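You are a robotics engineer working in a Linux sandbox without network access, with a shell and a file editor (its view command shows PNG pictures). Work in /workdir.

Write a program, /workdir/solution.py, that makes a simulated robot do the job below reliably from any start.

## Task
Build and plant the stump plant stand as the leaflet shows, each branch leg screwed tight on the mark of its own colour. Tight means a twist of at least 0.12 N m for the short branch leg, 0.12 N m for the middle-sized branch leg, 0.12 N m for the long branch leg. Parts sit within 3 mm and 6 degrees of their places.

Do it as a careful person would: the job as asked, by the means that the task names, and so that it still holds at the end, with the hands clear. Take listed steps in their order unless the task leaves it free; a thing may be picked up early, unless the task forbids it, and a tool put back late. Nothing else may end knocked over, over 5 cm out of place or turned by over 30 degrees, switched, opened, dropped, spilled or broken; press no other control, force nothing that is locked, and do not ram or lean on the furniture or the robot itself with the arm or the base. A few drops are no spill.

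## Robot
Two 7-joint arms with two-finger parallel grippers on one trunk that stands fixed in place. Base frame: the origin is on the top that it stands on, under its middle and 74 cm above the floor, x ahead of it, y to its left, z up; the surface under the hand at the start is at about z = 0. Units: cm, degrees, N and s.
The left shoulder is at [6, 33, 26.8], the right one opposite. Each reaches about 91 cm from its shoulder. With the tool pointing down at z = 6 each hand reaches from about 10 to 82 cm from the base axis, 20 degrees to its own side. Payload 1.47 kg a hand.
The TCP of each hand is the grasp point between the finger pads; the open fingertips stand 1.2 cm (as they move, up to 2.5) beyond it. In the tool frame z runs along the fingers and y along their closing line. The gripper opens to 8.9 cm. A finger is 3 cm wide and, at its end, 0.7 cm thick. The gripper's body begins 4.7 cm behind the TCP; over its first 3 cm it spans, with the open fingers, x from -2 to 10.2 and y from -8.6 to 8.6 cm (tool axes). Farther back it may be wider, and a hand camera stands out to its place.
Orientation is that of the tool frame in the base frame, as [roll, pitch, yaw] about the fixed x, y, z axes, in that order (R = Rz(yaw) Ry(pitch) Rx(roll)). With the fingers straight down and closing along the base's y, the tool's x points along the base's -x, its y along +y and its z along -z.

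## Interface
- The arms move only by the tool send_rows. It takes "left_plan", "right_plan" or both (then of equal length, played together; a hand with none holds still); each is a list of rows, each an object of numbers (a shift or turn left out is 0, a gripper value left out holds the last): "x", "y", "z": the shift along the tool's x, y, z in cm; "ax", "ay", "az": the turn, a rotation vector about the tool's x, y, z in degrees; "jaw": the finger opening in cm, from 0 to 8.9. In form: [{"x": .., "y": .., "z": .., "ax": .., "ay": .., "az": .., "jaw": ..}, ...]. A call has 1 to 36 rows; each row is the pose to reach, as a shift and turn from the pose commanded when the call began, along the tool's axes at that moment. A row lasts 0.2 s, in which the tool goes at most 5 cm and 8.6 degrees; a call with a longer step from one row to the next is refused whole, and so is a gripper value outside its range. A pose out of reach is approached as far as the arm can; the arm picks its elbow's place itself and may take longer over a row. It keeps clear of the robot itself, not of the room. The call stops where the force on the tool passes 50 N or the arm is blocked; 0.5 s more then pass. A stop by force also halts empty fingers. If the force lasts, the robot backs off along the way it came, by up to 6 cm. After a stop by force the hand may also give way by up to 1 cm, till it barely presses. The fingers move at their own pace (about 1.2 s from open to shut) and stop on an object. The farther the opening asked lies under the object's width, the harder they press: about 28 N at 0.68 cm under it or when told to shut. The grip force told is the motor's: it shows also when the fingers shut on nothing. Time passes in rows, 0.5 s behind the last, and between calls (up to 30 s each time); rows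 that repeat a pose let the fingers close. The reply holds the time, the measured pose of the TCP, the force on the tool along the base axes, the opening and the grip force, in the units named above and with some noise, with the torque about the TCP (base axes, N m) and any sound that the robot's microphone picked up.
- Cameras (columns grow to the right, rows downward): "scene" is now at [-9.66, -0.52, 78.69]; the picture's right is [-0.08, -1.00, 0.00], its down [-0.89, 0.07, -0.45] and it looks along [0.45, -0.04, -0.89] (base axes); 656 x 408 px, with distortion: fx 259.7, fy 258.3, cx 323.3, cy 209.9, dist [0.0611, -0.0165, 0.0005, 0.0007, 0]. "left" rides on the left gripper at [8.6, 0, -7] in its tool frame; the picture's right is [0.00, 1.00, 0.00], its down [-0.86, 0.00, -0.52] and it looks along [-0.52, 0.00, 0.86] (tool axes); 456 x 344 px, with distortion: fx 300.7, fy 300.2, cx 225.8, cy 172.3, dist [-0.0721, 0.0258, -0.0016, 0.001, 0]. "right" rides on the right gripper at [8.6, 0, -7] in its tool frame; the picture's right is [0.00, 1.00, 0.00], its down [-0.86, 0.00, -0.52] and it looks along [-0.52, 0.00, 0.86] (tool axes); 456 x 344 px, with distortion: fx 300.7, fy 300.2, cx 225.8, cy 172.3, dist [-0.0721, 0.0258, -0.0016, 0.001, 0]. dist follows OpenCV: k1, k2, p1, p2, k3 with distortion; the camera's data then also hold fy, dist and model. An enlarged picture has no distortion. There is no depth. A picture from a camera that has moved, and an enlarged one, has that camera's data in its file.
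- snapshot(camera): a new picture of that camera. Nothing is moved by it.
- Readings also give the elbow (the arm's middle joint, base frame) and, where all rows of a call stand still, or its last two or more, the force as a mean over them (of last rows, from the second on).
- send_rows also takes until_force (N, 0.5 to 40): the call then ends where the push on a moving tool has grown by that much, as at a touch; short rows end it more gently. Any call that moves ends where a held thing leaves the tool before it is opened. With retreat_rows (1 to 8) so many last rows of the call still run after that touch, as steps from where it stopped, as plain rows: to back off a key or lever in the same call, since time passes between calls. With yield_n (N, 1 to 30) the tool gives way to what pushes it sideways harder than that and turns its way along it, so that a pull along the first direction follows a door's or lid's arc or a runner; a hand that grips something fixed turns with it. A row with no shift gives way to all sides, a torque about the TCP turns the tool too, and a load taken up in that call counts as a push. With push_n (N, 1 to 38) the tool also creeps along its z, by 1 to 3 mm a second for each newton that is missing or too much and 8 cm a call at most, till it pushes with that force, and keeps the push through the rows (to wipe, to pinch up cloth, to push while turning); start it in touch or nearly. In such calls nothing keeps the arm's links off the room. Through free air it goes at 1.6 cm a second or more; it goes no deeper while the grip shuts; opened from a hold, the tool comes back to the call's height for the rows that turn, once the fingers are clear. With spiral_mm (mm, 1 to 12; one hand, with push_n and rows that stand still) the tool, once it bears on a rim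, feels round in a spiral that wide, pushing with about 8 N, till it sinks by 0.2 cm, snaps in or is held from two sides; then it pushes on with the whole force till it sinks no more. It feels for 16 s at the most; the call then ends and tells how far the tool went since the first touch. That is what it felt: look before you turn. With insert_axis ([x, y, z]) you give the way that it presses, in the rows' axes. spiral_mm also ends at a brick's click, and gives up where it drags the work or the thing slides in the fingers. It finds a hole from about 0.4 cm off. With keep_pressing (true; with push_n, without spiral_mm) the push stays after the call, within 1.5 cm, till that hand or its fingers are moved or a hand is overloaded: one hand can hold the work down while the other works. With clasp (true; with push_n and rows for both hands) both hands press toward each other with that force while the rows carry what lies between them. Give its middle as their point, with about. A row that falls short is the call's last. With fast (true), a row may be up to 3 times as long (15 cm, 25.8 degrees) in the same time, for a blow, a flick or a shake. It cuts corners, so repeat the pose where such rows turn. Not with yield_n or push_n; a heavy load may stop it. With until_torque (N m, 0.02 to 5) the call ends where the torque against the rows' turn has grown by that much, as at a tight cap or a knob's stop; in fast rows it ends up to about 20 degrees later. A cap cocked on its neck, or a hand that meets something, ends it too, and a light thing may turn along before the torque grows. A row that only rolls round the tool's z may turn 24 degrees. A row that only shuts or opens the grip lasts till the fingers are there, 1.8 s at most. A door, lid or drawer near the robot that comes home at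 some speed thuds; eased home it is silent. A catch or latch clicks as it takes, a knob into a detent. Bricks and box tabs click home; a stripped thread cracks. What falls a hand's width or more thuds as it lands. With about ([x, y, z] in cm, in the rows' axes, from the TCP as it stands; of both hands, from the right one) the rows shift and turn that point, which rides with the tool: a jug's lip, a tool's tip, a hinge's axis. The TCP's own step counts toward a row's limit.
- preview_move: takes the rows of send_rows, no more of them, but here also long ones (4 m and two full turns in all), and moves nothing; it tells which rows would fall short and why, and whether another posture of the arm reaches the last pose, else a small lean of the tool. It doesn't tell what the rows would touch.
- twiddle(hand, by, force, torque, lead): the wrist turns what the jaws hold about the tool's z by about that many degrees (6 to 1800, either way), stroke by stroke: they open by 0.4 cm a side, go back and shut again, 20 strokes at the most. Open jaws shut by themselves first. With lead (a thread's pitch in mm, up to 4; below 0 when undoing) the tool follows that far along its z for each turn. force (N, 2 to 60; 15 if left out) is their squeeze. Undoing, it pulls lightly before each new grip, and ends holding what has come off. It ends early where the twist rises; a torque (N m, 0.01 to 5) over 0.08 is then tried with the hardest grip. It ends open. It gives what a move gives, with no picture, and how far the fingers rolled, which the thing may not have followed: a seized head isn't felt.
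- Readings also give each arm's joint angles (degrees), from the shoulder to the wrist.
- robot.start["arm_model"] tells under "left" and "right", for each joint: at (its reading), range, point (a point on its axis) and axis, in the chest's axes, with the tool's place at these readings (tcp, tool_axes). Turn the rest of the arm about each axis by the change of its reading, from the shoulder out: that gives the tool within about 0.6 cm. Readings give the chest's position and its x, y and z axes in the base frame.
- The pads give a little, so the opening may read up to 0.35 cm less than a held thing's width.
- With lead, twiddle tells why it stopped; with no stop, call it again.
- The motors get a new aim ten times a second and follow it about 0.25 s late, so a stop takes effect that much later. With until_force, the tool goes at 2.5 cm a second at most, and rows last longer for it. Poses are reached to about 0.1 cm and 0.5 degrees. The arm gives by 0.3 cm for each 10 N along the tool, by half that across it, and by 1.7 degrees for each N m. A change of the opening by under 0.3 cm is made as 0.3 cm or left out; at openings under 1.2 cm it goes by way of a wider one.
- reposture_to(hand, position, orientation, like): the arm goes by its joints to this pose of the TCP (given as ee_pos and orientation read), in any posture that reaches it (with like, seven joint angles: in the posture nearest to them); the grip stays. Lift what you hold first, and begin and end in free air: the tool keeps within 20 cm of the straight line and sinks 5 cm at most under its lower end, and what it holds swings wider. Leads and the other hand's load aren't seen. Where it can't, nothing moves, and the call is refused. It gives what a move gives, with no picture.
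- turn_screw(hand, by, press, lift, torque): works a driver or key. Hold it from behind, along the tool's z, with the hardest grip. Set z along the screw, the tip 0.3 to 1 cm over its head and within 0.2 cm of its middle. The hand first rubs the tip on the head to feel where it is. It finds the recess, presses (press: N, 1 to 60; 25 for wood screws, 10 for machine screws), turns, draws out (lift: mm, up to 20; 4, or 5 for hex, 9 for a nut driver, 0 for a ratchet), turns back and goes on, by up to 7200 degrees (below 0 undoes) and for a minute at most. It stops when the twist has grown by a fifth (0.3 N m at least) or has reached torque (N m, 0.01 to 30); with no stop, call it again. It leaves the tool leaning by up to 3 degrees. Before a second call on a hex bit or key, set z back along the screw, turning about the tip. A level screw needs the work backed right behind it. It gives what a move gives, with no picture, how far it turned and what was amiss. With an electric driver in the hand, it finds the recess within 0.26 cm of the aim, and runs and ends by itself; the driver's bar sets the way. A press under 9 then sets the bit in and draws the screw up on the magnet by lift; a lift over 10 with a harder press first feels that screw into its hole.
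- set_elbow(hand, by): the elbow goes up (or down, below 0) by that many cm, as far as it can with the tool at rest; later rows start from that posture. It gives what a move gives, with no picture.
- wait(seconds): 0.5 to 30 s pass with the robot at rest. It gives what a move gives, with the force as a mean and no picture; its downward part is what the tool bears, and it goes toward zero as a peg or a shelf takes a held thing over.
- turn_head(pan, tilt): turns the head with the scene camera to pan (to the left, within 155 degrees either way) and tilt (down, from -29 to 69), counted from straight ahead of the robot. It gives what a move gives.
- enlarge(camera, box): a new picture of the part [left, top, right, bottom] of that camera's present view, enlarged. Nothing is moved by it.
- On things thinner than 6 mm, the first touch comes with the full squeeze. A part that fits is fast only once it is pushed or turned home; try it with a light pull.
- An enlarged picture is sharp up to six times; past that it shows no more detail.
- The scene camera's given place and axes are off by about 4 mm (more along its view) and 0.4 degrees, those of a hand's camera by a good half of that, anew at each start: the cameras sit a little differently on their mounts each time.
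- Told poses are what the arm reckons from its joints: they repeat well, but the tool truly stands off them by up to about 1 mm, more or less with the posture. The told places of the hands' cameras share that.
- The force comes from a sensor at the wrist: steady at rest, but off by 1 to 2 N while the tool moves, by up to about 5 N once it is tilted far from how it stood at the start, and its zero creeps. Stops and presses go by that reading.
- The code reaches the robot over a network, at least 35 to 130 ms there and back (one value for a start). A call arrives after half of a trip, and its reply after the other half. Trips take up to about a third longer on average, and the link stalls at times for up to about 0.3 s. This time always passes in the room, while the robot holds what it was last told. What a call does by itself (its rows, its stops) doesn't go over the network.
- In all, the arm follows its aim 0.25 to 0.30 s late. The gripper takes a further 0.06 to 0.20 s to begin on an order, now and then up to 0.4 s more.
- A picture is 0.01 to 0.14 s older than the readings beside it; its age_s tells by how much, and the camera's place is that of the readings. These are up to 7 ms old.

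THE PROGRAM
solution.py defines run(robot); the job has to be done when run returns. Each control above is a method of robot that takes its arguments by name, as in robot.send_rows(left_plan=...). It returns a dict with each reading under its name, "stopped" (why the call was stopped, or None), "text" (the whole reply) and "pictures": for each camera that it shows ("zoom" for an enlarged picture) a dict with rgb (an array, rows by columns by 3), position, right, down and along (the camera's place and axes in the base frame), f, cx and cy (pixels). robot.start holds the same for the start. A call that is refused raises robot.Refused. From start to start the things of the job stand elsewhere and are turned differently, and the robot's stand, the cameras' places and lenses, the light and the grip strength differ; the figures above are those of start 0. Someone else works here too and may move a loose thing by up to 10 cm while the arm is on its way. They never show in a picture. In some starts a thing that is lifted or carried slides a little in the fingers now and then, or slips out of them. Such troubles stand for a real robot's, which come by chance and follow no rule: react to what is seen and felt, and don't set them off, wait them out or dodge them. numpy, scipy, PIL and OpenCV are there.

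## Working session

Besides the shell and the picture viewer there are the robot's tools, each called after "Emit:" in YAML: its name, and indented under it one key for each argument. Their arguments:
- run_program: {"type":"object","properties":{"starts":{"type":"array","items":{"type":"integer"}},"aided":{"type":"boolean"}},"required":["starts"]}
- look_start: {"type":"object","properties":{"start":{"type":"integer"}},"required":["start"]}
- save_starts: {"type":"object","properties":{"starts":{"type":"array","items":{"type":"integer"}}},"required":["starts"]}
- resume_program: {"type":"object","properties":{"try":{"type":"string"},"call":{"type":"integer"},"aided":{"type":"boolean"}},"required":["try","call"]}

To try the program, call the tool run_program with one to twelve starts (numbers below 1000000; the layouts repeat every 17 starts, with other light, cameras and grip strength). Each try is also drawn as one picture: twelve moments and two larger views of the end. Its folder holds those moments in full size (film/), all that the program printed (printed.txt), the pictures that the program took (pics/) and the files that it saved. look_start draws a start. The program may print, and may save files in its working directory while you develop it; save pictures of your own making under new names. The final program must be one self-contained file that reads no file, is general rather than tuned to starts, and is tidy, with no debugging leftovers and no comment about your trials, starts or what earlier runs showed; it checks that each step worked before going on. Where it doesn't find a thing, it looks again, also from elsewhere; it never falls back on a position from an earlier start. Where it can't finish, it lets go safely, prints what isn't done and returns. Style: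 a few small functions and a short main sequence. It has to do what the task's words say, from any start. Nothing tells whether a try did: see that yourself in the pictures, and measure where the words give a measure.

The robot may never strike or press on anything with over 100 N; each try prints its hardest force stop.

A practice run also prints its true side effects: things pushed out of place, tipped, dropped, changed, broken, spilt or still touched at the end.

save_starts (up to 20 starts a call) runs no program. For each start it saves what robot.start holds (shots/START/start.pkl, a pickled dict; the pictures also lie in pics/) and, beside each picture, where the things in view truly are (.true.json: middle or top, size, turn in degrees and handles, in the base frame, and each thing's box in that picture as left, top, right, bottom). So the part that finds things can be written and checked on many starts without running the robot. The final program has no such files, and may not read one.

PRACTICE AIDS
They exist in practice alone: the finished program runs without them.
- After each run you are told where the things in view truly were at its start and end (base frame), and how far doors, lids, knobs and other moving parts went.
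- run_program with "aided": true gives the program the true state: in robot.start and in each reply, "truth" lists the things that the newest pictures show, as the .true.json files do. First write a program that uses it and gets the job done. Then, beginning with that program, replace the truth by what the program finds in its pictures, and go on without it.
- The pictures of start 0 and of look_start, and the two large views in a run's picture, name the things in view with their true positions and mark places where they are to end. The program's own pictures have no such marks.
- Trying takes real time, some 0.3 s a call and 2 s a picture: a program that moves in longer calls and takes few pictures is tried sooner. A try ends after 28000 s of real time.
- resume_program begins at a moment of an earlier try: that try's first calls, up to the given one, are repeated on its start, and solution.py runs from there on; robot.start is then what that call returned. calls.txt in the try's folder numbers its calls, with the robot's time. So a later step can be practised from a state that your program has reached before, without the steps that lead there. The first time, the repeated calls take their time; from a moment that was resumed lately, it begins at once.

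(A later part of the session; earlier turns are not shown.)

```bash
cd /workdir; sed -n 302,425p src/g_task.py
```

```text
    lift_off(hand)


def check_load(hand, picture):
    """Bring the pose of the held thing up to date if it has slid down or back, or turned between the fingers."""
    seen = sight_load(hand, picture, hand.seeming)
    sight, shift = seen.middle() - hand.camera[:3, 3], seen.middle() - hand.seeming.middle()
    slide, turn = shift[2] - shift[0] * sight[2] / sight[0], twist(seen.pose @ inv(hand.seeming.pose))[5]
    way = np.array([0, 0, 1] if slide > 0 else [-sight[0] / sight[2], 0, 0])
    change = frame(way * slide * (abs(slide) > 0.2), (0, 0, turn * (abs(turn) > 1)))
    hand.held.pose, hand.seeming.pose = change @ hand.held.pose, change @ hand.seeming.pose


def touch_down(hand, work, above):
    """Lower the held thing until it bears; gives its height over where it belongs."""
    hand.move(lifted(work, max(above + 1, hand.pose[2, 3] - work[2, 3] - 2)))
    if not hand.move(lifted(work, above), 0.4, until_force=4):
        hand.centre(lifted(work, above))
        hand.move(lifted(work, -1.2), 0.12, until_force=2.5)
    return hand.pose[2, 3] - work[2, 3]


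def release(hand, place=None):
    """Open the fingers and draw them up and away; gives the thing, now loose or mounted on a mark and layer."""
    thing = hand.load()
    thing.trust, thing.error = 0.6, 0.3
    hand.let_go()
    if place:
        hand.scene.mounted[place] = thing.at(seat_of(*place))
    else:
        hand.scene.loose.append(thing)
    hand.move(lifted(hand.pose, 7), 2.5)
    return thing


def set_down(hand, takers):
    """Put the held thing on a bare spot of the table, upright or on the way to that."""
    plan = plan_setting_down(hand, hand.held, free_spots(hand.scene, hand.pose[:3, 3], takers))
    if not plan:
        raise Setback(f'there is no room to put the {hand.held.kind} down')
    goal = plan.poses[-1] @ hand.held.pose
    hand.travel(plan)
    check_load(hand, hand.look())
    if touch_down(hand, goal @ inv(hand.held.pose), 0.7) > 2.5:
        raise Setback(f'the {hand.held.kind} met something on the way down')
    thing = release(hand)
    thing.pose = goal
    if aslant(thing):
        hand.scene.lose(thing)


def plan_shove(hand, thing, towards):
    """A plan for pushing a thing a little way into the open with shut fingers, which lean if they have to."""
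    scene, middle, approaches, costs = hand.scene, thing.middle(), [], []
    others, height = scene.things(but=thing), middle[2] if aslant(thing) else thing.bottom() + 0.5
    posts = np.vstack([each.balls()[:FIXED_BALLS] for each in hand.cell.hands])
    for angle, aside in itertools.product(range(0, 360, 30), (0, -2, 2)):
        course = frame((*middle[:2], 0), (0, 0, angle))
        way, points = course[:3, 0], placed(inv(course), thing.points())
        behind = points[np.abs(points[:, 1] - aside) < 2, 0].min(initial=0) - 2
        pushed = thing.shell()[None] + (*4 * way, 0)
        room = min(gaps(pushed, others + scene.furniture)[0], ball_gaps(pushed, posts)[0])
        cost = norm(middle + 4 * way - towards) / 2 - 2 * room + abs(aside) + 50 * (scene.inland(middle + 4 * way) < 5)
        for side, tilt in itertools.product((90, 270), TILTS) if room > -1 else ():
            tip = placed(course, (behind, aside, max(height, 0.3 + abs(tilt) / 40)))
            start = hand_pose(tip, angle + side, tilt) @ frame((0, 0, -fingertip(0)))
            approaches.append([start @ frame((0, 0, -7)), start, frame(4.5 * way) @ start])
            costs.append(cost + abs(tilt) / 15)
    return hand.plan(np.array(approaches), costs, 0, others) if approaches else None


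def shove(cell, thing, takers):
    towards = [*free_spots(cell.scene, thing.middle(), takers), cell.scene.table[:3, 3]][0]
    plan = cheapest(plan_shove(hand, thing, towards) for hand in cell.hands)
    if not plan:
        raise Setback(f'no hand can get at the {thing.kind}')
    hand = plan.hand
    hand.travel(plan)
    hand.grip(0)
    if not hand.move(plan.poses[1], 0.5, until_force=5):
        hand.move(plan.poses[2], 0.5, until_force=7)
    cell.scene.lose(thing)
    hand.move(hand.pose @ frame((0, 0, -7)), 2.5)
    hand.grip(OPEN / 2)


def choose(cell, thing, takers):
    """What to lift next so as to get a thing, how, and whether it can go straight to the stand; or None."""
    scene = cell.scene
    direct = cheapest(plan_grasp(hand, thing, grasp_yaws(thing), 0) for hand in takers if lean(thing.pose) < 8)
    relay = None if direct and direct.cost < 6 else plan_relay(cell, thing, takers)
    if direct and not (relay and relay.cost + 2 < direct.cost):
        return thing, direct, True
    if relay:
        return thing, relay, False
    if thing.error > 0.55 and (picture := view(cell.hands, thing.middle(), 22, range(0, 360, 20), (0, -20, 20))):
        examine(scene, picture, thing)
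        thing.error = min(thing.error, 0.5)
        raise Changed(f'the {thing.kind} needed a closer look')
    for other in sorted(scene.loose, key=lambda other: apart(other.pose, thing.pose)):
        if other is not thing and other.kind in GRIPS and apart(other.pose, thing.pose) < 12:
            if plan := plan_relay(cell, other, takers):
                return other, plan, False
    return None


def spins(kind, goal):
    return [goal @ spin(angle) for angle in ((0, 180) if kind == 'slice' else AROUND)]


def fetch(cell, kind, seat):
    """Get a thing of this kind upright into a hand that can put it on its seat, and give that hand."""
    scene, model = cell.scene, Thing(kind, np.eye(4))
    held = model.at(inv(grasp_pose(model, 0, 0)))
    for attempt in range(12):
        wanted = search(cell, kind)
        cell.tries += attempt > 2
        takers = [hand for hand in cell.hands if plan_placing(hand, held, spins(kind, scene.stump.pose @ seat))]
        if not takers:
            raise Setback(f'neither hand can bring the {kind} to its place')
        try:
            stubborn = wanted.setbacks % 3 == 2
            if stubborn or not (choice := choose(cell, wanted, takers)):
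                wanted.setbacks += 1
```

```bash
cd /workdir; cat src/e_scene.py
```

```text
# ---------------------------------------------------------------- what is where

# The kinds that a patch of each colour may belong to, and about how wide that patch is.
PATCHES = [
    ('wood', 3, ['stump', 'strip', 'slice']), ('red', 2, ['orange pot']), ('blue', 2, ['blue pot']),
    ('yellow', 2, ['yellow pot']), ('purple', 1.4, ['rosette']), ('green', 1.4, ['barrel cactus']),
    ('teal', 1.4, ['column cactus']), ('bark', 1.2, ['long leg', 'middle leg', 'short leg']), ('grey', 2.4, ['saucer']),
    ('soil', 2, ['rosette'])]
STOCK = {kind: 3 if kind in ('slice', 'saucer') else 1 for _, _, kinds in PATCHES for kind in kinds}
# The leans at which a kind may rest, and the yaws that look different while it stands.
LEANS = {'slice': [0, 90], 'saucer': [0, 180],
         'rosette': [0, 80, 180], 'barrel cactus': [0, 80, 98], 'column cactus': [0, 80, 99],
         'orange pot': [0, 180, 76], 'blue pot': [0, 180, 76], 'yellow pot': [0, 180, 76],
         'long leg': [0, 90, 180], 'middle leg': [0, 90, 180], 'short leg': [0, 90, 180]}
YAWS = {'stump': range(0, 360, 15), 'strip': range(0, 180, 15), 'slice': range(0, 180, 20)}
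LIKELY, CERTAIN = 0.3, 0.5


def aslant(thing):
    """Whether a thing's axis is off the vertical."""
    return 8 < lean(thing.pose) < 172


def alike(one, other):
    """Whether two sightings can only be of the same thing."""
    return one.kind == other.kind and (STOCK[one.kind] == 1 or norm((one.middle() - other.middle()) * (1, 1, 2)) < 2)


def resting(thing, spot, leaning, yaw):
    """The thing with its middle over a spot and its lowest point at that spot's height."""
    thing = thing.at(spin(yaw) @ frame(turn=(leaning, 0, 0)))
    return thing.at(frame(spot - (*thing.middle()[:2], thing.bottom())) @ thing.pose)


def best_match(things, picture, reach):
    score, pose = max((match(thing, picture, reach) for thing in things), key=lambda found: found[0])
    return score, things[0].at(pose)


def track(thing, picture, reach, others=()):
    """The thing where it shows near its pose, with a trust that colours and edges both have to earn."""
    _, thing = best_match([thing], picture, reach)
    angles = (0, -7, 7, -14, 14) if aslant(thing) or thing.kind in YAWS else (0,)
    score, thing = best_match([thing.turned((0, 0, angle)) for angle in angles], picture, 0.6)
    found = fit(thing, others, [picture], (0.3, 0.3, 0, 0, 0, 4 * (len(angles) > 1)))
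    thing.pose, thing.trust = found.pose, score * found.share
    thing.error = picture.error(thing.middle()) / max(picture.shown(thing), 0.1) ** 2
    return thing


def propped(thing, picture, others):
    """The thing in the pose that shows best if it may lean any way."""
    found = []
    for angle in range(0, 360, 60):
        guess = track(thing.turned(placed(spin(angle), (20, 0, 0))), picture, 1)
        for reach in (0.7, 0.35):
            guess.pose = fit(guess, others, [picture], (0.5, 0.5, 0.7, 8, 8, 8), reach=reach).pose
        found.append(track(guess, picture, 0.2, others))
    return max(found, key=lambda thing: thing.trust + min(thing.bottom() + 0.4, 0))


def hole_shade(thing, picture):
    """How bright the darkest spot in the middle of a slice's upper face is against the wood round it."""
    face = placed(thing.pose, (0, 0, 1 + np.sign(thing.pose[2, 2])))
    pixel, scale = picture.project(face), picture.scale(face)
    shade = cv2.GaussianBlur(picture.rgb.mean(2), (0, 0), 0.2 * scale)
    grid = np.mgrid[-1:1.1:0.2, -1:1.1:0.2].reshape(2, -1).T * scale
    return picture.read(shade, pixel + 0.5 * grid).min() / (np.median(picture.read(shade, pixel + 1.3 * grid)) + 1)


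def patches(picture, colour, width, region):
    """Yields the middles of a colour's patches in a region, which the caller may shrink meanwhile."""
    width = int(width * picture.scale(picture.at_height(picture.size / 2, 0))) + 1
    for _ in range(16):
        heat = cv2.blur(cv2.blur(picture.odds[colour] * picture.open * region, (width, width)), (width, width))
        _, peak, _, pixel = cv2.minMaxLoc(heat)
        if peak < 0.35:
            return
        yield np.array(pixel)
        cv2.circle(region, pixel, width, 0, -1)


def table_outline(pictures):
    """The pose of the table top's middle and its half sizes."""
    points = []
    for picture in pictures:
        green = cv2.blur(picture.odds['table'] * picture.open, (5, 5)) > 0.5
        _, labels, stats, _ = cv2.connectedComponentsWithStats(cv2.morphologyEx(
            green.astype(np.uint8), cv2.MORPH_OPEN, np.ones((7, 7))))
        points.append(picture.at_height(np.argwhere(labels == 1 + stats[1:, 4].argmax())[:, ::-1], 0))
    centre, size, yaw = cv2.minAreaRect(np.vstack(points)[:, :2].astype(np.float32))
    return frame((*centre, 0), (0, 0, yaw)), np.array(size) / 2


def find_leaflet(picture, region):
    """The leaflet, placed so that its front covers the most paper and the least else."""
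    paper = cv2.morphologyEx(picture.odds['grey'], cv2.MORPH_CLOSE, np.ones((9, 9)))
    worth = (paper - 0.5) * picture.open
    pixel = np.array(cv2.minMaxLoc(cv2.blur(worth * region, (45, 45)))[3])
    spot, front = picture.at_height(pixel, 13), Thing('leaflet', np.eye(4)).lofts()[0][[0, -1], 4::8]
    front = front.reshape(-1, 3)

    def loss(place):
        return -(worth * picture.area(placed(frame((*place[:2], 0), (0, 0, place[2])), front))).sum()

    away = heading(spot - picture.pose[:3, 3]) - 90
    starts = [np.r_[placed(spin(yaw), (0, 2, 0))[:2] + spot[:2], yaw] for yaw in away + np.arange(-90, 91, 45)]
    best = min((minimize(loss, start, method='Nelder-Mead',
                         options={'initial_simplex': start + np.diag([6, 6, 15, 0])[:, :3], 'xatol': 0.3, 'fatol': 20})
                for start in starts), key=lambda result: result.fun)
    leaflet = Thing('leaflet', frame((*best.x[:2], 0), (0, 0, best.x[2])))
    return leaflet.at(fit(leaflet, [], [picture], (1, 1, 0, 0, 0, 3), reach=1.5).pose)


class Scene:
    """The table, the furniture, the loose things and the stand, as last seen."""

    def __init__(self):
        self.furniture, self.loose = [Thing('post', np.eye(4))], []
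        self.table, self.half = frame((28, 0, 0)), np.array([18, 25])
        self.stump, self.mounted, self.tight = None, {}, set()
        self.unseen, self.focus, self.lost = np.zeros((0, 3)), None, set()

    def furnish(self, pictures):
        """Find the table and the leaflet, and keep the room beyond the table's end and back out of bounds."""
        table, half = table_outline(pictures)
        self.table, self.half = table, half
        leaflet = find_leaflet(pictures[-1], pictures[-1].area(self.corners(6)))
        quarters = round(heading((inv(table) @ leaflet.pose)[:, 0]) / 90)
        self.table, self.half = table @ spin(90 * quarters), np.roll(half, quarters)
        self.furniture[1:] = [leaflet, Thing('wall', self.table @ frame((0.8 - self.half[0], 0, 0))),
                              Thing('bench', self.table @ frame((0, self.half[1], 0)))]

    def follow_leaflet(self, picture):
        """Take over the leaflet's pose from an overview if someone has shifted it."""
        leaflet = find_leaflet(picture, picture.area(self.corners(6)))
        if 1.5 < norm(leaflet.points() - self.furniture[1].points(), axis=1).max() < 25:
            self.furniture[1] = leaflet

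    def corners(self, height, inset=0):
        cube = np.array(list(itertools.product((-1, 1), (-1, 1), (0, 1))))
        return placed(self.table, cube * (*self.half - inset, height))

    def inland(self, points):
        """How far points are from the table's edge."""
        return (self.half - np.abs(placed(inv(self.table), points)[..., :2])).min(-1)

    def part(self, mark, layer):
        """A mounted part with its pose in the base frame."""
        return self.mounted[mark, layer].at(self.stump.pose @ self.mounted[mark, layer].pose)

    def top(self, mark):
        """The highest layer over a mark, or -1 if it is bare."""
        return sum(other == mark for other, _ in self.mounted) - 1

    def built(self):
        return [self.stump, *(self.part(*place) for place in self.mounted)] if self.stump else []

    def stand(self, but=None):
        """The stump and the parts on it as one thing."""
        stand = self.stump.at(self.stump.pose)
        for place in self.mounted.keys() - {but}:
            stand.join(self.part(*place))
        return stand

    def things(self, but=None):
        return [thing for thing in self.loose if thing is not but] + self.built()

    def missing(self, kind):
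        return sum(thing.kind == kind for thing in self.things()) < STOCK[kind]

    def spots(self, step, inset):
        """A grid of spots on the table."""
        spots = placed(self.table, np.mgrid[-100:100:step, -100:100:step, :1].reshape(3, -1).T)
        return spots[self.inland(spots) > inset]

    def lose(self, thing):
        """Note that a thing is no longer where it was, and that the table round there wants another look."""
        spots = self.spots(3, 2)
        self.loose = [other for other in self.loose if other is not thing]
        self.focus = thing.middle() * (1, 1, 0)
        self.unseen = np.vstack([self.unseen, spots[norm(spots - self.focus, axis=1) < 14]])
        self.lost.add(thing.kind)

    def table_colour(self, picture):
        """The middle colour of the table where it should be bare, or None if too little of it shows."""
        pixels = np.mgrid[4:picture.size[0]:8, 4:picture.size[1]:8].reshape(2, -1).T
        bare = picture.open.copy()
        for thing in self.things():
            bare[picture.area(thing.points()) > 0] = False
        pixels = pixels[picture.read(bare, pixels) & (self.inland(picture.at_height(pixels, 0)) > 1)]
        return np.median(picture.rgb[pixels[:, 1], pixels[:, 0]], 0) if len(pixels) > 100 else None

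    def review(self, picture):
        """Follow the known loose things that a picture shows, and forget those in whose place it shows bare table."""
        for thing in [thing for thing in self.loose if picture.shown(thing) > 0.7]:
            seen, part = track(thing, picture, 1.5), picture.near(thing, 0)
            if seen.trust > max(LIKELY, min(thing.trust, CERTAIN) - 0.1):
                thing.follow(seen)
            elif (part.odds['table'][draw([thing], part)[0] > 0].mean() > 0.55
                  or thing.trust < CERTAIN and seen.error < 1.4 * thing.error):
                self.lose(thing)

    def tick_off(self, picture):
        """Strike the spots of the table that a picture shows in full from those still to be looked at."""
        shown = cv2.erode(picture.open.astype(np.uint8), np.ones((25, 25)), borderValue=0)
        for part in self.built():
            shown[picture.area(part.points()) > 0] = 0
        self.unseen = self.unseen[(picture.read(shown, picture.project(self.unseen)) == 0)
                                  | (picture.scale(self.unseen) < 5)]

    def bases(self):
        return [thing for thing in self.things() if lean(thing.pose) < 8]

    def floors(self, kind, picture, pixel, above):
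        """The heights of what could bear a thing whose middle shows at a pixel and is so far above its lowest point."""
        heights = {base.floor() for base in self.bases()
                   if base.face < 6 and base.beside([picture.at_height(pixel, base.floor() + above)])[0] < 1.5}
        return {0, STRIP_HEIGHT * ('leg' in kind and self.missing('strip')), *heights} if kind in LEANS else {0}

    def credit(self, thing):
        """The trust in a thing, less for an unusual pose and for one that is sunk into its floor or hovers over it."""
        spots, bottom = thing.middle() + 0.7 * np.vstack([np.eye(3), -np.eye(3)]), thing.bottom()
        raised = [base.floor() * (base.beside(spots) < 0.01) for base in self.bases()]
        floors = np.max([np.zeros(len(spots)), *raised], 0)
        astray = bottom < floors.min() - 0.3 or bottom > floors.max() + 0.3 and not self.missing('strip')
        unusual = int(lean(thing.pose) > 8 and 'leg' not in thing.kind) + int(bottom > 0.3)
        return thing.trust - 0.04 * unusual - 0.15 * astray

    def recognise(self, kind, picture, pixel):
        """The resting thing of a kind that best explains a patch of the picture."""
        model, found = Thing(kind, np.eye(4)), []
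        for leaning in LEANS.get(kind, [0]):
            above = resting(model, np.zeros(3), leaning, 0).middle()[2]
            for floor in self.floors(kind, picture, pixel, above):
                spot = picture.at_height(pixel, floor + above) - (0, 0, above)
                yaws = range(0, 360, 20) if leaning % 180 else YAWS.get(kind, [0])
                score, thing = best_match([resting(model, spot, leaning, yaw) for yaw in yaws], picture,
                                          0.7 * model.radius())
                found.append(track(thing, picture, 1) if score > LIKELY / 2 else thing)
        return max(found, key=self.credit)

    def scrutinise(self, thing, picture):
        """How a thing that is not among the known ones really lies, from a close picture of where it should be."""
        others = [other for other in self.things() if apart(other.pose, thing.pose) < 18]
        guesses = [thing, self.recognise(thing.kind, picture, picture.project(thing.middle()))]
        guesses += [guess.turned((0, 0, 180)) for guess in guesses if aslant(guess)]
        seen = max((track(guess, picture, 1.5, others) for guess in guesses), key=self.credit)
        if thing.kind in self.lost and gaps(seen.shell()[None], others + self.furniture)[0] < 0.6:
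            leaning = propped(seen, picture, others)
            seen = leaning if leaning.trust > seen.trust + 0.06 else seen
        if thing.kind == 'slice' and (hole_shade(seen, picture) < 0.6) == (lean(seen.pose) < 90):
            seen.pose = seen.turned(180 * seen.pose[:3, 0]).pose
        return seen

    def discover(self, picture):
        """Take in the things that a picture shows and that are not known yet."""
        for colour, width, kinds in PATCHES:
            wanted = any(kind in self.lost and self.missing(kind) for kind in kinds)
            if colour == 'soil' and not wanted:
                continue
            region = picture.area(self.corners(0, 2.5) if colour == 'bark' else self.corners(5, 2))
            for thing in self.things():
                explain(region, picture, thing, colour, wanted)
            for pixel in patches(picture, colour, width, region):
                thing = max((self.recognise(kind, picture, pixel) for kind in kinds), key=self.credit)
                if self.admit(thing, picture):
                    explain(region, picture, thing, colour, wanted)

    def take_in(self, picture):
        self.review(picture)
        self.discover(picture)
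        self.tick_off(picture)

    def unmount(self, picture, mark):
        """Count the top part over a mark as loose again, wherever a picture shows it, and give it."""
        part = self.part(mark, self.top(mark))
        self.lost.add(self.mounted.pop((mark, self.top(mark))).kind)
        self.loose.append(part)
        self.take_in(picture)
        return part

    def admit(self, thing, picture):
        """Add a thing if its place is free and it shows well enough, or very well once its kind is complete."""
        rivals = [other.trust for other in self.loose if other.kind == thing.kind]
        trust, share = (LIKELY, 0.35) if self.missing(thing.kind) else (min([0.57, *rivals]) + 0.05, 0.7)
        solid = [other for other in self.things() if 'pot' not in other.kind]
        taken = (any(norm(thing.middle() - other.middle()) < 1.2 for other in self.things())
                 or gaps(np.r_[thing.middle(), 0][None], solid) < -0.4)
        offshore = self.inland(thing.middle()) < (1 if thing.trust < CERTAIN else -2)
        faint = thing.trust < trust or picture.shown(thing) < share
        if faint or taken or offshore or thing.kind == 'stump' and self.stump:
            return False
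        if thing.kind == 'stump':
            self.stump = thing
        else:
            self.loose.append(thing)
        return True


def explain(region, picture, thing, colour, sparingly):
    """Take what a thing covers out of a region: only what has the colour, or all but wood on which things may lie."""
    if placed(inv(picture.pose), thing.middle())[2] > 3:
        bands, colours = draw([thing], picture)
        bare = np.isin(colours, ('wood', 'plank')) & (colour != 'wood') & (thing.kind != 'slice')
        covered = np.isin(colours, (colour, 'plank' * (colour == 'wood'))) if sparingly else ~bare
        rim = int(0.8 * picture.scale(thing.middle())) | 1
        region[cv2.dilate((covered[bands] & (bands > 0)).astype(np.uint8), np.ones((rim, rim))) > 0] = 0
```

```bash
cd /workdir; cat src/f_robot.py; cat dev/hooks.py
```

```text
# ---------------------------------------------------------------- the robot

ROW = ('x', 'y', 'z', 'ax', 'ay', 'az')
FIXED_BALLS, HAND_BALLS = 7, len(ARM_BALLS)
PATIENCE = 3300
Plan = namedtuple('Plan', 'cost hand joints poses width')


class Cell:
    """The robot in its scene, and its cameras."""

    def __init__(self, robot):
        self.robot, self.readings, self.scene = robot, dict(robot.start), Scene()
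        self.hands = [Hand(self, side) for side in ('left', 'right')]
        self.table_colours, self.tries, self.random = {}, 0, np.random.default_rng(0)

    def whim(self, count):
        """Random costs that grow with the failed tries at a step, so that these are not repeated unchanged."""
        return min(self.tries, 4) * (self.random.random(count) + self.random.random()) / 2

    def out_of_time(self):
        return self.readings['time_s'] > PATIENCE

    def call(self, control, **arguments):
        reply = getattr(self.robot, control)(**arguments)
        self.readings.update(reply)
        return reply

    def shoot(self, camera, box=(0, 0, 1, 1)):
        """An undistorted picture of a part of the camera's view, given in fractions of its sides."""
        height, width, _ = self.robot.start['pictures'][camera]['rgb'].shape
        box = np.multiply(box, (width, height, width, height))
        return self.call('enlarge', camera=camera, box=box.tolist())['pictures']['zoom']

    def develop(self, camera, data, mount=np.eye(4), with_leaflet=False):
        """The picture with the robot and the furniture left out and its colours sorted."""
        picture, clusters = Picture(data, mount), [skin(pair, 0.8) for pair in POLE_BALLS.reshape(-1, 2, 4)]
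        for hand in self.hands:
            clusters += hand.clusters(hand.side == camera)
        for thing in self.scene.furniture[:1 if with_leaflet else 2]:
            for points in thing.lofts():
                clusters += [np.roll(points[row:row + 2], -side, 1)[:, :3].reshape(-1, 3)
                             for row in range(len(points) - 1) for side in range(0, SIDES, 2)]
        picture.hide(clusters)
        colour = self.scene.table_colour(picture)
        if colour is not None:
            self.table_colours[camera] = colour
        picture.sort_colours(self.table_colours.get(camera, np.median(picture.rgb, (0, 1))))
        return picture

    def overview(self, pan):
        self.call('turn_head', pan=pan, tilt=63)
        return self.develop('scene', self.shoot('scene'), with_leaflet=True)

    def close_overview(self):
        """The head's view, with the parts of it that hold the table enlarged."""
        whole = self.shoot('scene')
        picture = Picture(whole)
        spots = picture.project(self.scene.unseen) / picture.size
        boxes = [np.array([x, y, x + 0.35, y + 0.35]) for x in (0, 0.325, 0.65) for y in (0, 0.325, 0.65)]
        tiles = [self.shoot('scene', box) for box in boxes if ((spots > box[:2]) & (spots < box[2:])).all(1).sum() > 8]
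        return self.develop('scene', stitch(whole, tiles, 3))


class Hand:
    """One arm: its readings, its moves, and the plans that keep it clear of everything."""

    def __init__(self, cell, side):
        self.cell, self.scene, self.side, self.arm = cell, cell.scene, side, Arm(cell.robot.start, side)
        self.camera = inv(self.pose) @ Picture(cell.robot.start['pictures'][side]).pose
        self.mount, self.calibrated, self.parked, self.trail = np.eye(4), False, False, []
        self.held, self.held_width, self.seeming = None, 0, None

    def reading(self, name):
        return np.array(self.cell.readings[f'{self.side}_{name}'], float)

    @property
    def pose(self):
        turn = Rotation.from_euler('xyz', self.reading('orientation'), degrees=True)
        return frame(self.reading('ee_pos'), turn.as_rotvec(degrees=True))

    @property
    def joints(self):
        return self.reading('joint angles')

    @property
    def width(self):
        return float(self.reading('grip_width'))

    @property
    def other(self):
        return next(hand for hand in self.cell.hands if hand is not self)

    def load(self):
        """The held thing with its pose in the base frame."""
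        return self.held.at(self.pose @ self.held.pose)

    def balls(self):
        return self.arm.balls(self.joints[None], self.width)[0]

    def clusters(self, own_camera):
        """Clusters of points whose hulls cover the arm in a picture."""
        balls = self.balls()
        if not own_camera:
            return [skin(pair, 0.8) for pair in np.stack([balls[:-1], balls[1:]], 1)]
        fingers = carried(self.pose[None], finger_balls(self.width)).reshape(2, -1, 4)
        return ([skin(balls[k:k + 2], 0.5) for k in range(HAND_BALLS - 6)]
                + [skin(part, 0.1) for finger in fingers for part in (finger[:13], finger[10:15], finger[14:])])

    def look(self):
        return self.cell.develop(self.side, self.cell.shoot(self.side), self.mount)

    def act(self, control, **arguments):
        """Make one call that moves the arm; tells whether it ended at a touch or twist that was asked for."""
        self.parked = False
        stop = self.cell.call(control, **arguments)['stopped'] or ''
        if self.held and ('left the tool' in stop or self.width < self.held_width - 1):
            thing, self.held = self.load(), None
            self.scene.lose(thing)
            raise Setback(f'the {thing.kind} slipped out of the fingers')
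        if stop and 'asked' not in stop and 'spiral_mm' not in arguments:
            raise Setback(stop)
        return bool(stop)

    def send(self, rows, **options):
        return self.act('send_rows', **{self.side + '_plan': rows}, **options)

    def move(self, goal, step=4, jaw=None, **options):
        """Go straight to a pose; tells whether a touch ended the move."""
        shift = twist(inv(self.pose) @ goal)
        count = int(max(norm(shift[:3]) / step, norm(shift[3:]) / 8)) + 1
        rows = [dict(zip(ROW, (shift * k / count).tolist()), **({} if jaw is None else {'jaw': jaw}))
                for k in range(1, count + 1)]
        return self.send(rows[:36], **options) or count > 36 and self.move(goal, step, jaw, **options)

    def centre(self, goal):
        """Go to a pose and take out what the joints' friction leaves over."""
        for _ in range(3):
            self.move(goal, 2)
            if apart(self.pose, goal) < 0.04:
                return

    def grip(self, width):
        self.send([{'jaw': width}])

    def let_go(self):
        self.held = None
        self.grip(min(self.width + PLAY, OPEN))

    def clearance(self, joints, width, things, working=False, alone=True):
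        """The least gap to anything for each posture.

        While working, fingers and load may come down to the table; if alone, the other arm counts as parked.
        """
        balls = self.arm.balls(joints, width)
        balls[:, :HAND_BALLS, 3] += 0.8
        aloft = balls[:, FIXED_BALLS:HAND_BALLS + len(BODY_BALLS) if working else None]
        lowest = (aloft[..., 2] - aloft[..., 3]).min(1)
        own = ball_gaps(balls[:, HAND_BALLS - 6:], balls[:, :FIXED_BALLS + 5])
        balls = balls[:, FIXED_BALLS:]
        if self.held and not working:
            load = carried(self.arm.poses(joints), self.held.shell())
            balls, lowest = np.concatenate([balls, load], 1), np.minimum(lowest, load[..., 2].min(1))
        beside = self.other.arm.balls(np.array([[*PARKED, 0]]), OPEN)[0, :HAND_BALLS] if alone else self.other.balls()
        others = ball_gaps(balls, np.vstack([beside, POLE_BALLS]))
        return np.min([lowest, own, others, gaps(balls, things + self.scene.furniture)], 0)

    def plan(self, approaches, costs, width, things, least=0.15):
        """The cheapest of several approaches, each a row of poses from a free hover down to the work, or None."""
        seeds = [self.arm.guesses(approaches[:, -1], posture) for posture in POSTURES]
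        seeds.append([self.joints] * len(approaches))
        costs = np.tile(costs + self.cell.whim(len(approaches)), len(seeds))
        approaches, joints = np.vstack([approaches] * len(seeds)), np.vstack(seeds)
        alive, gap = np.arange(len(costs)), np.full(len(costs), 4.0)
        for stage in reversed(range(approaches.shape[1])):
            joints, reached = self.arm.postures(approaches[alive, stage], joints)
            alive, joints = alive[reached], joints[reached]
            if len(alive):
                found = self.clearance(joints, width, things, working=stage > 0) - 0.6 * (stage == 0)
                gap[alive] = np.minimum(gap[alive], found)
                alive, joints = alive[found > least], joints[found > least]
            if not len(alive):
                return None
        strain = (1 - np.minimum(joints - self.arm.low, self.arm.high - joints) / 15).clip(0).sum(1)
        costs = (costs[alive] + 2 / (0.3 + gap[alive].clip(0)) + strain + np.abs(joints[:, [2, 4]]).sum(1) / 100
                 + np.abs(joints - self.joints) @ (1, 1, 1, 1, 1, 1, 0.5) / 400)
        best = costs.argmin()
        return Plan(costs[best], self, joints[best], approaches[alive[best]], width)

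    def detours(self, joints):
        """Ways from a posture to others, higher up or less folded, from which the arm swings more freely."""
        raised, reached = self.arm.postures(np.array([lifted(self.arm.poses(joints[None])[0], by) for by in (9, 20)]),
                                            [joints] * 2)
        upright = [np.r_[joints[0] + joints[2], -12, 0, elbow, 0, elbow - 10, joints[6]] for elbow in (100, 50)]
        opened = [np.r_[joints[:3], max(joints[3] - 40, PARKED[3]), joints[4:]]]
        return ([[]] + [[via] for via in [*raised[reached], *upright, *opened]]
                + [[via, upright[1]] for via in [*raised[reached], *opened]])

    def route(self, goal):
        """A short chain of postures to a goal that stays well clear and keeps a load over the table, if it can."""
        clearance = functools.partial(self.clearance, width=self.width, things=self.scene.things(),
                                      alone=self.other.parked)
        ends = clearance(np.array([self.joints, goal])) - 0.1
        wanted = np.clip(ends.min(), 0.3, 1.5)

        @functools.cache
        def gap(start, end):
            path = np.linspace(start, end, int(stride(start, end) / 4) + 3)
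            found = clearance(path)
            escaping = found > ends[0] + stride(self.joints, path) / 30
            offshore = self.held and self.scene.inland(self.arm.poses(path)[:, :3, 3]).min() < 0
            return found[~escaping].min(initial=min(wanted, 0.25 if offshore else 1.5))

        def least_gap(chain):
            return min(gap(tuple(start), tuple(end)) for start, end in zip(chain, chain[1:]))

        def length(chain):
            return np.abs(np.diff(chain[:, :6], axis=0)).sum() + 30 * len(chain) + 50 * self.cell.whim(1)[0]

        vias = self.cell.random.normal((self.joints + goal) / 2, (25, 20, 25, 25, 40, 30, 70), (60, 7))
        outs = self.detours(self.joints) + [self.trail[:count] for count in (1, 2, 3)]
        chains = sorted((np.array([self.joints, *out, *back[::-1], goal])
                         for out, back in itertools.product(outs, self.detours(goal))), key=length)
        chains += [np.array([self.joints, via, goal]) for via in vias.clip(self.arm.low, self.arm.high)]
        best = next((chain for chain in chains if least_gap(chain) >= wanted), None)
        best = max(chains, key=least_gap) if best is None else best
        if least_gap(best) < min(0.2, ends[0]):
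            raise Changed(f'the {self.side} arm has no clear way')
        return best

    def swing(self, goal, cuts=2):
        """Go to a near posture by the joints or, if refused, in halves and at last in rows; tells if it got there."""
        pose = self.arm.poses(goal[None])[0]
        angles = Rotation.from_matrix(pose[:3, :3]).as_euler('xyz', degrees=True)
        try:
            self.act('reposture_to', hand=self.side, position=pose[:3, 3].tolist(), orientation=angles.tolist(),
                     like=goal.tolist())
        except self.cell.robot.Refused:
            if cuts:
                return self.swing((self.joints + goal) / 2, cuts - 1) and self.swing(goal, cuts - 1)
            self.move(pose)
        return norm(self.arm.balls(goal[None], self.width)[0] - self.balls(), axis=1).max() < 7

    def follow(self, goal):
        """Go to a posture, and find a new way wherever the arm strays from the planned one."""
        for _ in range(4):
            chain = self.route(np.array(goal, float))
            stages = np.vstack([np.linspace(start, end, int(np.abs(end - start)[:6].max() / 60) + 2)[1:]
                                for start, end in zip(chain, chain[1:])])
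            if all(map(self.swing, stages)):
                self.trail = [*chain[-2::-1], *self.trail][:3]
                return
            self.cell.tries += 1
        raise Changed(f'the {self.side} arm does not get into its posture')

    def park(self):
        if not self.parked:
            self.follow(np.r_[PARKED, self.joints[6]])
            self.parked = True

    def travel(self, plan):
        self.other.park()
        if not self.held and self.width > plan.width + 0.4:
            self.grip(plan.width)
        self.follow(plan.joints)
        if norm(twist(inv(self.pose) @ plan.poses[0]) / (1, 1, 1, 4, 4, 4)) > 0.6:
            self.move(plan.poses[0])
        if not self.held and self.width < plan.width - 0.4:
            self.grip(plan.width)

    def plan_view(self, target, distance, yaws, tilts):
        """A plan that puts a point in the middle of the hand's picture with nothing in between."""
        aim = frame(-placed(self.camera, (0, 0, distance)))
        poses = np.array([hand_pose(target, yaw, tilt) @ aim for yaw in yaws for tilt in tilts])
        sight = carried(poses @ self.camera, np.linspace((0, 0, 5, 1), (0, 0, distance - 3, 1), 12))
        posts = np.vstack([hand.balls()[:FIXED_BALLS] for hand in self.cell.hands] + [POLE_BALLS])
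        free = np.minimum(gaps(sight, self.scene.furniture), ball_gaps(sight, posts)).clip(None, 4)
        costs = np.where(free > 0, 4 - free, 50) + 2 * (gaps(sight[:, :-1], self.scene.things()) < 0)
        return self.plan(poses[:, None], costs, max(self.width, OPEN / 2), self.scene.things(), least=1.5)


# ==== dev hooks
import sys, time, pickle, traceback, builtins, os
np.set_printoptions(suppress=True, linewidth=200)
NAMES={'stump foot':'stump','log slice':'slice','pot saucer':'saucer','orange thumb pot':'orange pot','blue thumb pot':'blue pot','yellow thumb pot':'yellow pot','rosette succulent':'rosette','barrel cactus':'barrel cactus','column cactus':'column cactus','short branch leg':'short leg','middle-sized branch leg':'middle leg','long branch leg':'long leg','plant stand leaflet':'leaflet','peg strip':'strip'}
D={'cell':None,'n':0,'t0':time.time(),'depth':0,'looks':[]}
def log(*a):
    c=D['cell']; D['f'].write('%6.1f %s%s\n'%(c.readings['time_s'] if c else 0,' '*D['depth'],' '.join(str(np.round(x,2).tolist()) if isinstance(x,(np.ndarray,float)) else str(x) for x in a)))
def print(*a):
    log('##',*a)
    e=sys.exc_info()[1]
    if e and not isinstance(e,(Setback,D['cell'].robot.Refused)): log(traceback.format_exc()); builtins.print('BUG',traceback.format_exc()[-400:])
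    if 'sits over' not in a[0] and 'is tight' not in a[0] and D.setdefault('p',[]).append(1) is None and (len(D['p'])<9 or 'Setback' not in a[0]): builtins.print(int(D['cell'].readings['time_s']),*[str(x)[:110] for x in a])
def versus(thing):
    c=[t for t in D['cell'].readings.get('truth') or [] if NAMES.get(t['name'])==thing.kind]
    if not c: return ''
    t=min(c,key=lambda t:norm(np.array(t['centre'])-thing.middle())); d=thing.middle()-t['centre']
    if thing.kind=='stump': d[2]=0
    yaw=heading(thing.pose[:,2 if 45<lean(thing.pose)<135 else 0])
    return 'err %s lean %.0f/%s'%(d.round(2).tolist(),lean(thing.pose),t['tilt'])+(' dyaw %.1f'%((yaw-t['yaw']+90)%180-90) if aslant(thing) or thing.kind in YAWS else '')
def wrap(owner,name,before=None,after=None):
    f=getattr(owner,name) if owner else globals()[name]
    def g(*a,**k):
        if before: log(name,*before(*a,**k))
        D['depth']+=1
        try: r=f(*a,**k)
        finally: D['depth']-=1
        if after: log(name,'->',*after(r,*a,**k))
        return r
    if owner: setattr(owner,name,g)
    else: globals()[name]=g
_init=Cell.__init__
def _i(self,robot): _init(self,robot); D['cell']=self
Cell.__init__=_i
_call=Cell.call
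def _c(self,control,**k):
    D['n']+=1
    try: r=_call(self,control,**k)
    except self.robot.Refused as e: log('REFUSED',control,str(e)[:150]); raise
    s=r.get('stopped')
    if s and 'asked' not in s: log('STOP call',D['n'],control,s[:160])
    for l in r['text'].split('\n'):
        if 'sound' in l.lower() or 'heard' in l.lower(): log('SOUND',l[:100])
    for h in ('left','right'):
        F=np.array(r.get(h+'_ft_force',[0,0,0]))
        if norm(F)>9 and r[h+'_ee_pos'][2]<70: log('FORCE call',D['n'],control,h,F,np.array(r[h+'_ft_torque']))
    return r
Cell.call=_c
_dev=Cell.develop
def _d(self,camera,data,mount=np.eye(4),**kw):
    p=_dev(self,camera,data,mount,**kw); k=len(D['looks'])
    rec={'k':k,'call':D['n'],'camera':camera,'data':dict(data,rgb=cv2.imencode('.jpg',data['rgb'],[1,95,cv2.IMWRITE_JPEG_SAMPLING_FACTOR,cv2.IMWRITE_JPEG_SAMPLING_FACTOR_444])[1]),'mount':mount,'readings':{a:b for a,b in self.readings.items() if a not in('pictures','text')},
         'loose':[(t.kind,t.pose.copy(),t.trust) for t in self.scene.loose],'stump':self.scene.stump and self.scene.stump.pose.copy(),'mounted':{a:(b.kind,b.pose) for a,b in self.scene.mounted.items()},
         'furniture':[(t.kind,t.pose) for t in self.scene.furniture],'table':(self.scene.table,self.scene.half),'held':[h.held and (h.held.kind,h.held.pose.copy()) for h in self.hands],'by':sys._getframe(3 if sys._getframe(2).f_code.co_name=='view' else 2).f_code.co_name,'ref':self.table_colours.get(camera)}
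    D['looks'].append(k); pickle.dump(rec,D['lf']); D['lf'].flush(); log('look',k,camera,'call',D['n']); return p
Cell.develop=_d
def brief(t): return '%s %.2f %s%s%s'%(t.kind.replace(' cactus',''),t.trust,str(t.middle()[:2].round().astype(int).tolist()).replace(' ',''),' L%.0f'%lean(t.pose) if lean(t.pose)>5 else '',' z%.1f'%t.points()[:,2].min() if abs(t.points()[:,2].min())>.3 else '')
def inv_(cell): return [' | '.join(map(brief,cell.scene.loose)),'missing',[k for k in STOCK if cell.scene.missing(k)]]
wrap(None,'survey',None,lambda r,c:inv_(c))
wrap(None,'peer',None,lambda r,c:inv_(c)[1:])
wrap(None,'calibrate',lambda h:[h.side],lambda r,h:[twist(h.mount),versus(h.scene.stump)])
wrap(None,'locate_stand',None,lambda r,s,*a,**k:[r,twist(s.stump.pose)[[0,1,5]],versus(s.stump)])
wrap(Scene,'scrutinise',None,lambda r,s,t,p:[brief(r),versus(r)]+(['hole',float(hole_shade(r,p))] if t.kind=='slice' else []))
wrap(None,'propped',None,lambda r,t,p,o:[brief(t),'=>',brief(r)])
_ad=Scene.admit
def _a(s,t,p):
    r=_ad(s,t,p)
    if r and len(D['looks'])>4: log('admit',brief(t),versus(t))
    return r
Scene.admit=_a
wrap(Scene,'lose',lambda s,t:[brief(t),sys._getframe(2).f_code.co_name])
wrap(None,'pick_up',lambda t,p:[brief(t),p.hand.side,'cost %.1f tilt %.0f w %.1f'%(p.cost,heading(-p.poses[-1][2,2::-2]),p.width)],lambda r,t,p:['w',p.hand.width])
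_cl=check_load
def check_load(h,p):
    a=h.seeming.at(h.seeming.pose); b=sight_load(h,p,a); v=versus(h.load()); _cl(h,p); ch=twist(h.seeming.pose@inv(a.pose))
    log('load moved',b.middle()-a.middle(),twist(b.pose@inv(a.pose))[4:],'w',h.width,v,*(['ADOPT',ch[[2,5]],versus(h.load())] if norm(ch)>.01 else []))
wrap(None,'close_on',None,lambda r,h,t:['seeming',h.seeming.middle()-h.held.middle(),twist(h.seeming.pose@inv(h.held.pose))[4:],versus(h.load())])
wrap(None,'touch_down',None,lambda r,h,w,a:[r,'off',h.pose[:2,3]-w[:2,3],h.reading('ft_force')])
wrap(None,'sink',None,lambda r,h,w,l:[r,h.pose[:3,3]-w[:3,3],h.reading('ft_force')])
wrap(None,'caught',None,lambda r,h:[r,h.pose[2,3],h.reading('ft_force')])
wrap(None,'feel_for_stud',None,lambda r,h,w:[h.pose[:3,3]-w[:3,3],h.reading('ft_force')])
wrap(None,'bear_down',None,lambda r,h:[h.pose[2,3],h.reading('ft_force')])
wrap(None,'thread_on',None,lambda r,h,w:[r,h.pose[:3,3]-w[:3,3],h.reading('ft_force')])
wrap(None,'release',None,lambda r,h,p=None:[brief(r),'tilt %.0f'%heading(-h.pose[2,2::-2])])
wrap(None,'mount',lambda h,m,l:[h.side,m,l])
wrap(None,'shove',lambda c,t,k:[brief(t)])
wrap(None,'inspect',lambda *a:[])
_cs=sits
def sits(s,p,m,l,goal,leeway=0):
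    r=_cs(s,p,m,l,goal,leeway); seen=s.part(m,l).at(goal); o=[s.stand(but=(m,l)),*s.loose]
    if l<s.top(m): seen.pose,seen.trust,_=fit(seen,o,[p],(.3,.3,0,0,0,6*(l==1)),reach=.7)
    else: seen=track(seen,p,.8,o)
    log('seat' if l==s.top(m) else 'under',m,l,r,'trust',float(seen.trust),twist(inv(goal)@seen.pose)[[0,1,5]],versus(seen)); return r
wrap(Scene,'unmount',lambda s,p,m:[m,s.top(m)])
_sw=Hand.swing
def _s(h,g,c=2):
    r=_sw(h,g,c)
    if not r or c<2: log('swing',h.side,r,c,g.round(),h.joints.round())
    return r
Hand.swing=_s
wrap(None,'tighten',lambda c,m:[m])
wrap(None,'wrist_room',None,lambda r,*a:[r])
wrap(None,'twist_felt',None,lambda r,h:[float(r),'q7',float(h.joints[6]),h.reading('ft_force')])
_rt=Hand.route
def _r(h,g):
    try: r=_rt(h,g)
    except Setback:
        log('NOROUTE',h.side,h.joints.round(),g.round(),h.arm.poses(g[None])[0][:3,3],h.clearance(np.array([h.joints,g]),h.width,h.scene.things()),h.clearance(np.linspace(h.joints,g,12),h.width,h.scene.things())); raise
    log('route',h.side,len(r)-2,'vias',g.round()); return r
Hand.route=_r
_run=run
def run(robot):
    D['f']=open('log.txt','w',buffering=1); D['lf']=open('looks.pkl','wb'); pickle.dump({k:v for k,v in robot.start.items()},D['lf'])
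    try: _run(robot)
    except Exception:
        log(traceback.format_exc()); builtins.print(traceback.format_exc()[-600:])
    builtins.print('real %.0f cpu %.0f'%(time.time()-D['t0'],time.process_time()))
wrap(Scene,'follow_leaflet',None,lambda r,s,p:[twist(s.furniture[1].pose)[[0,1,5]]])
```

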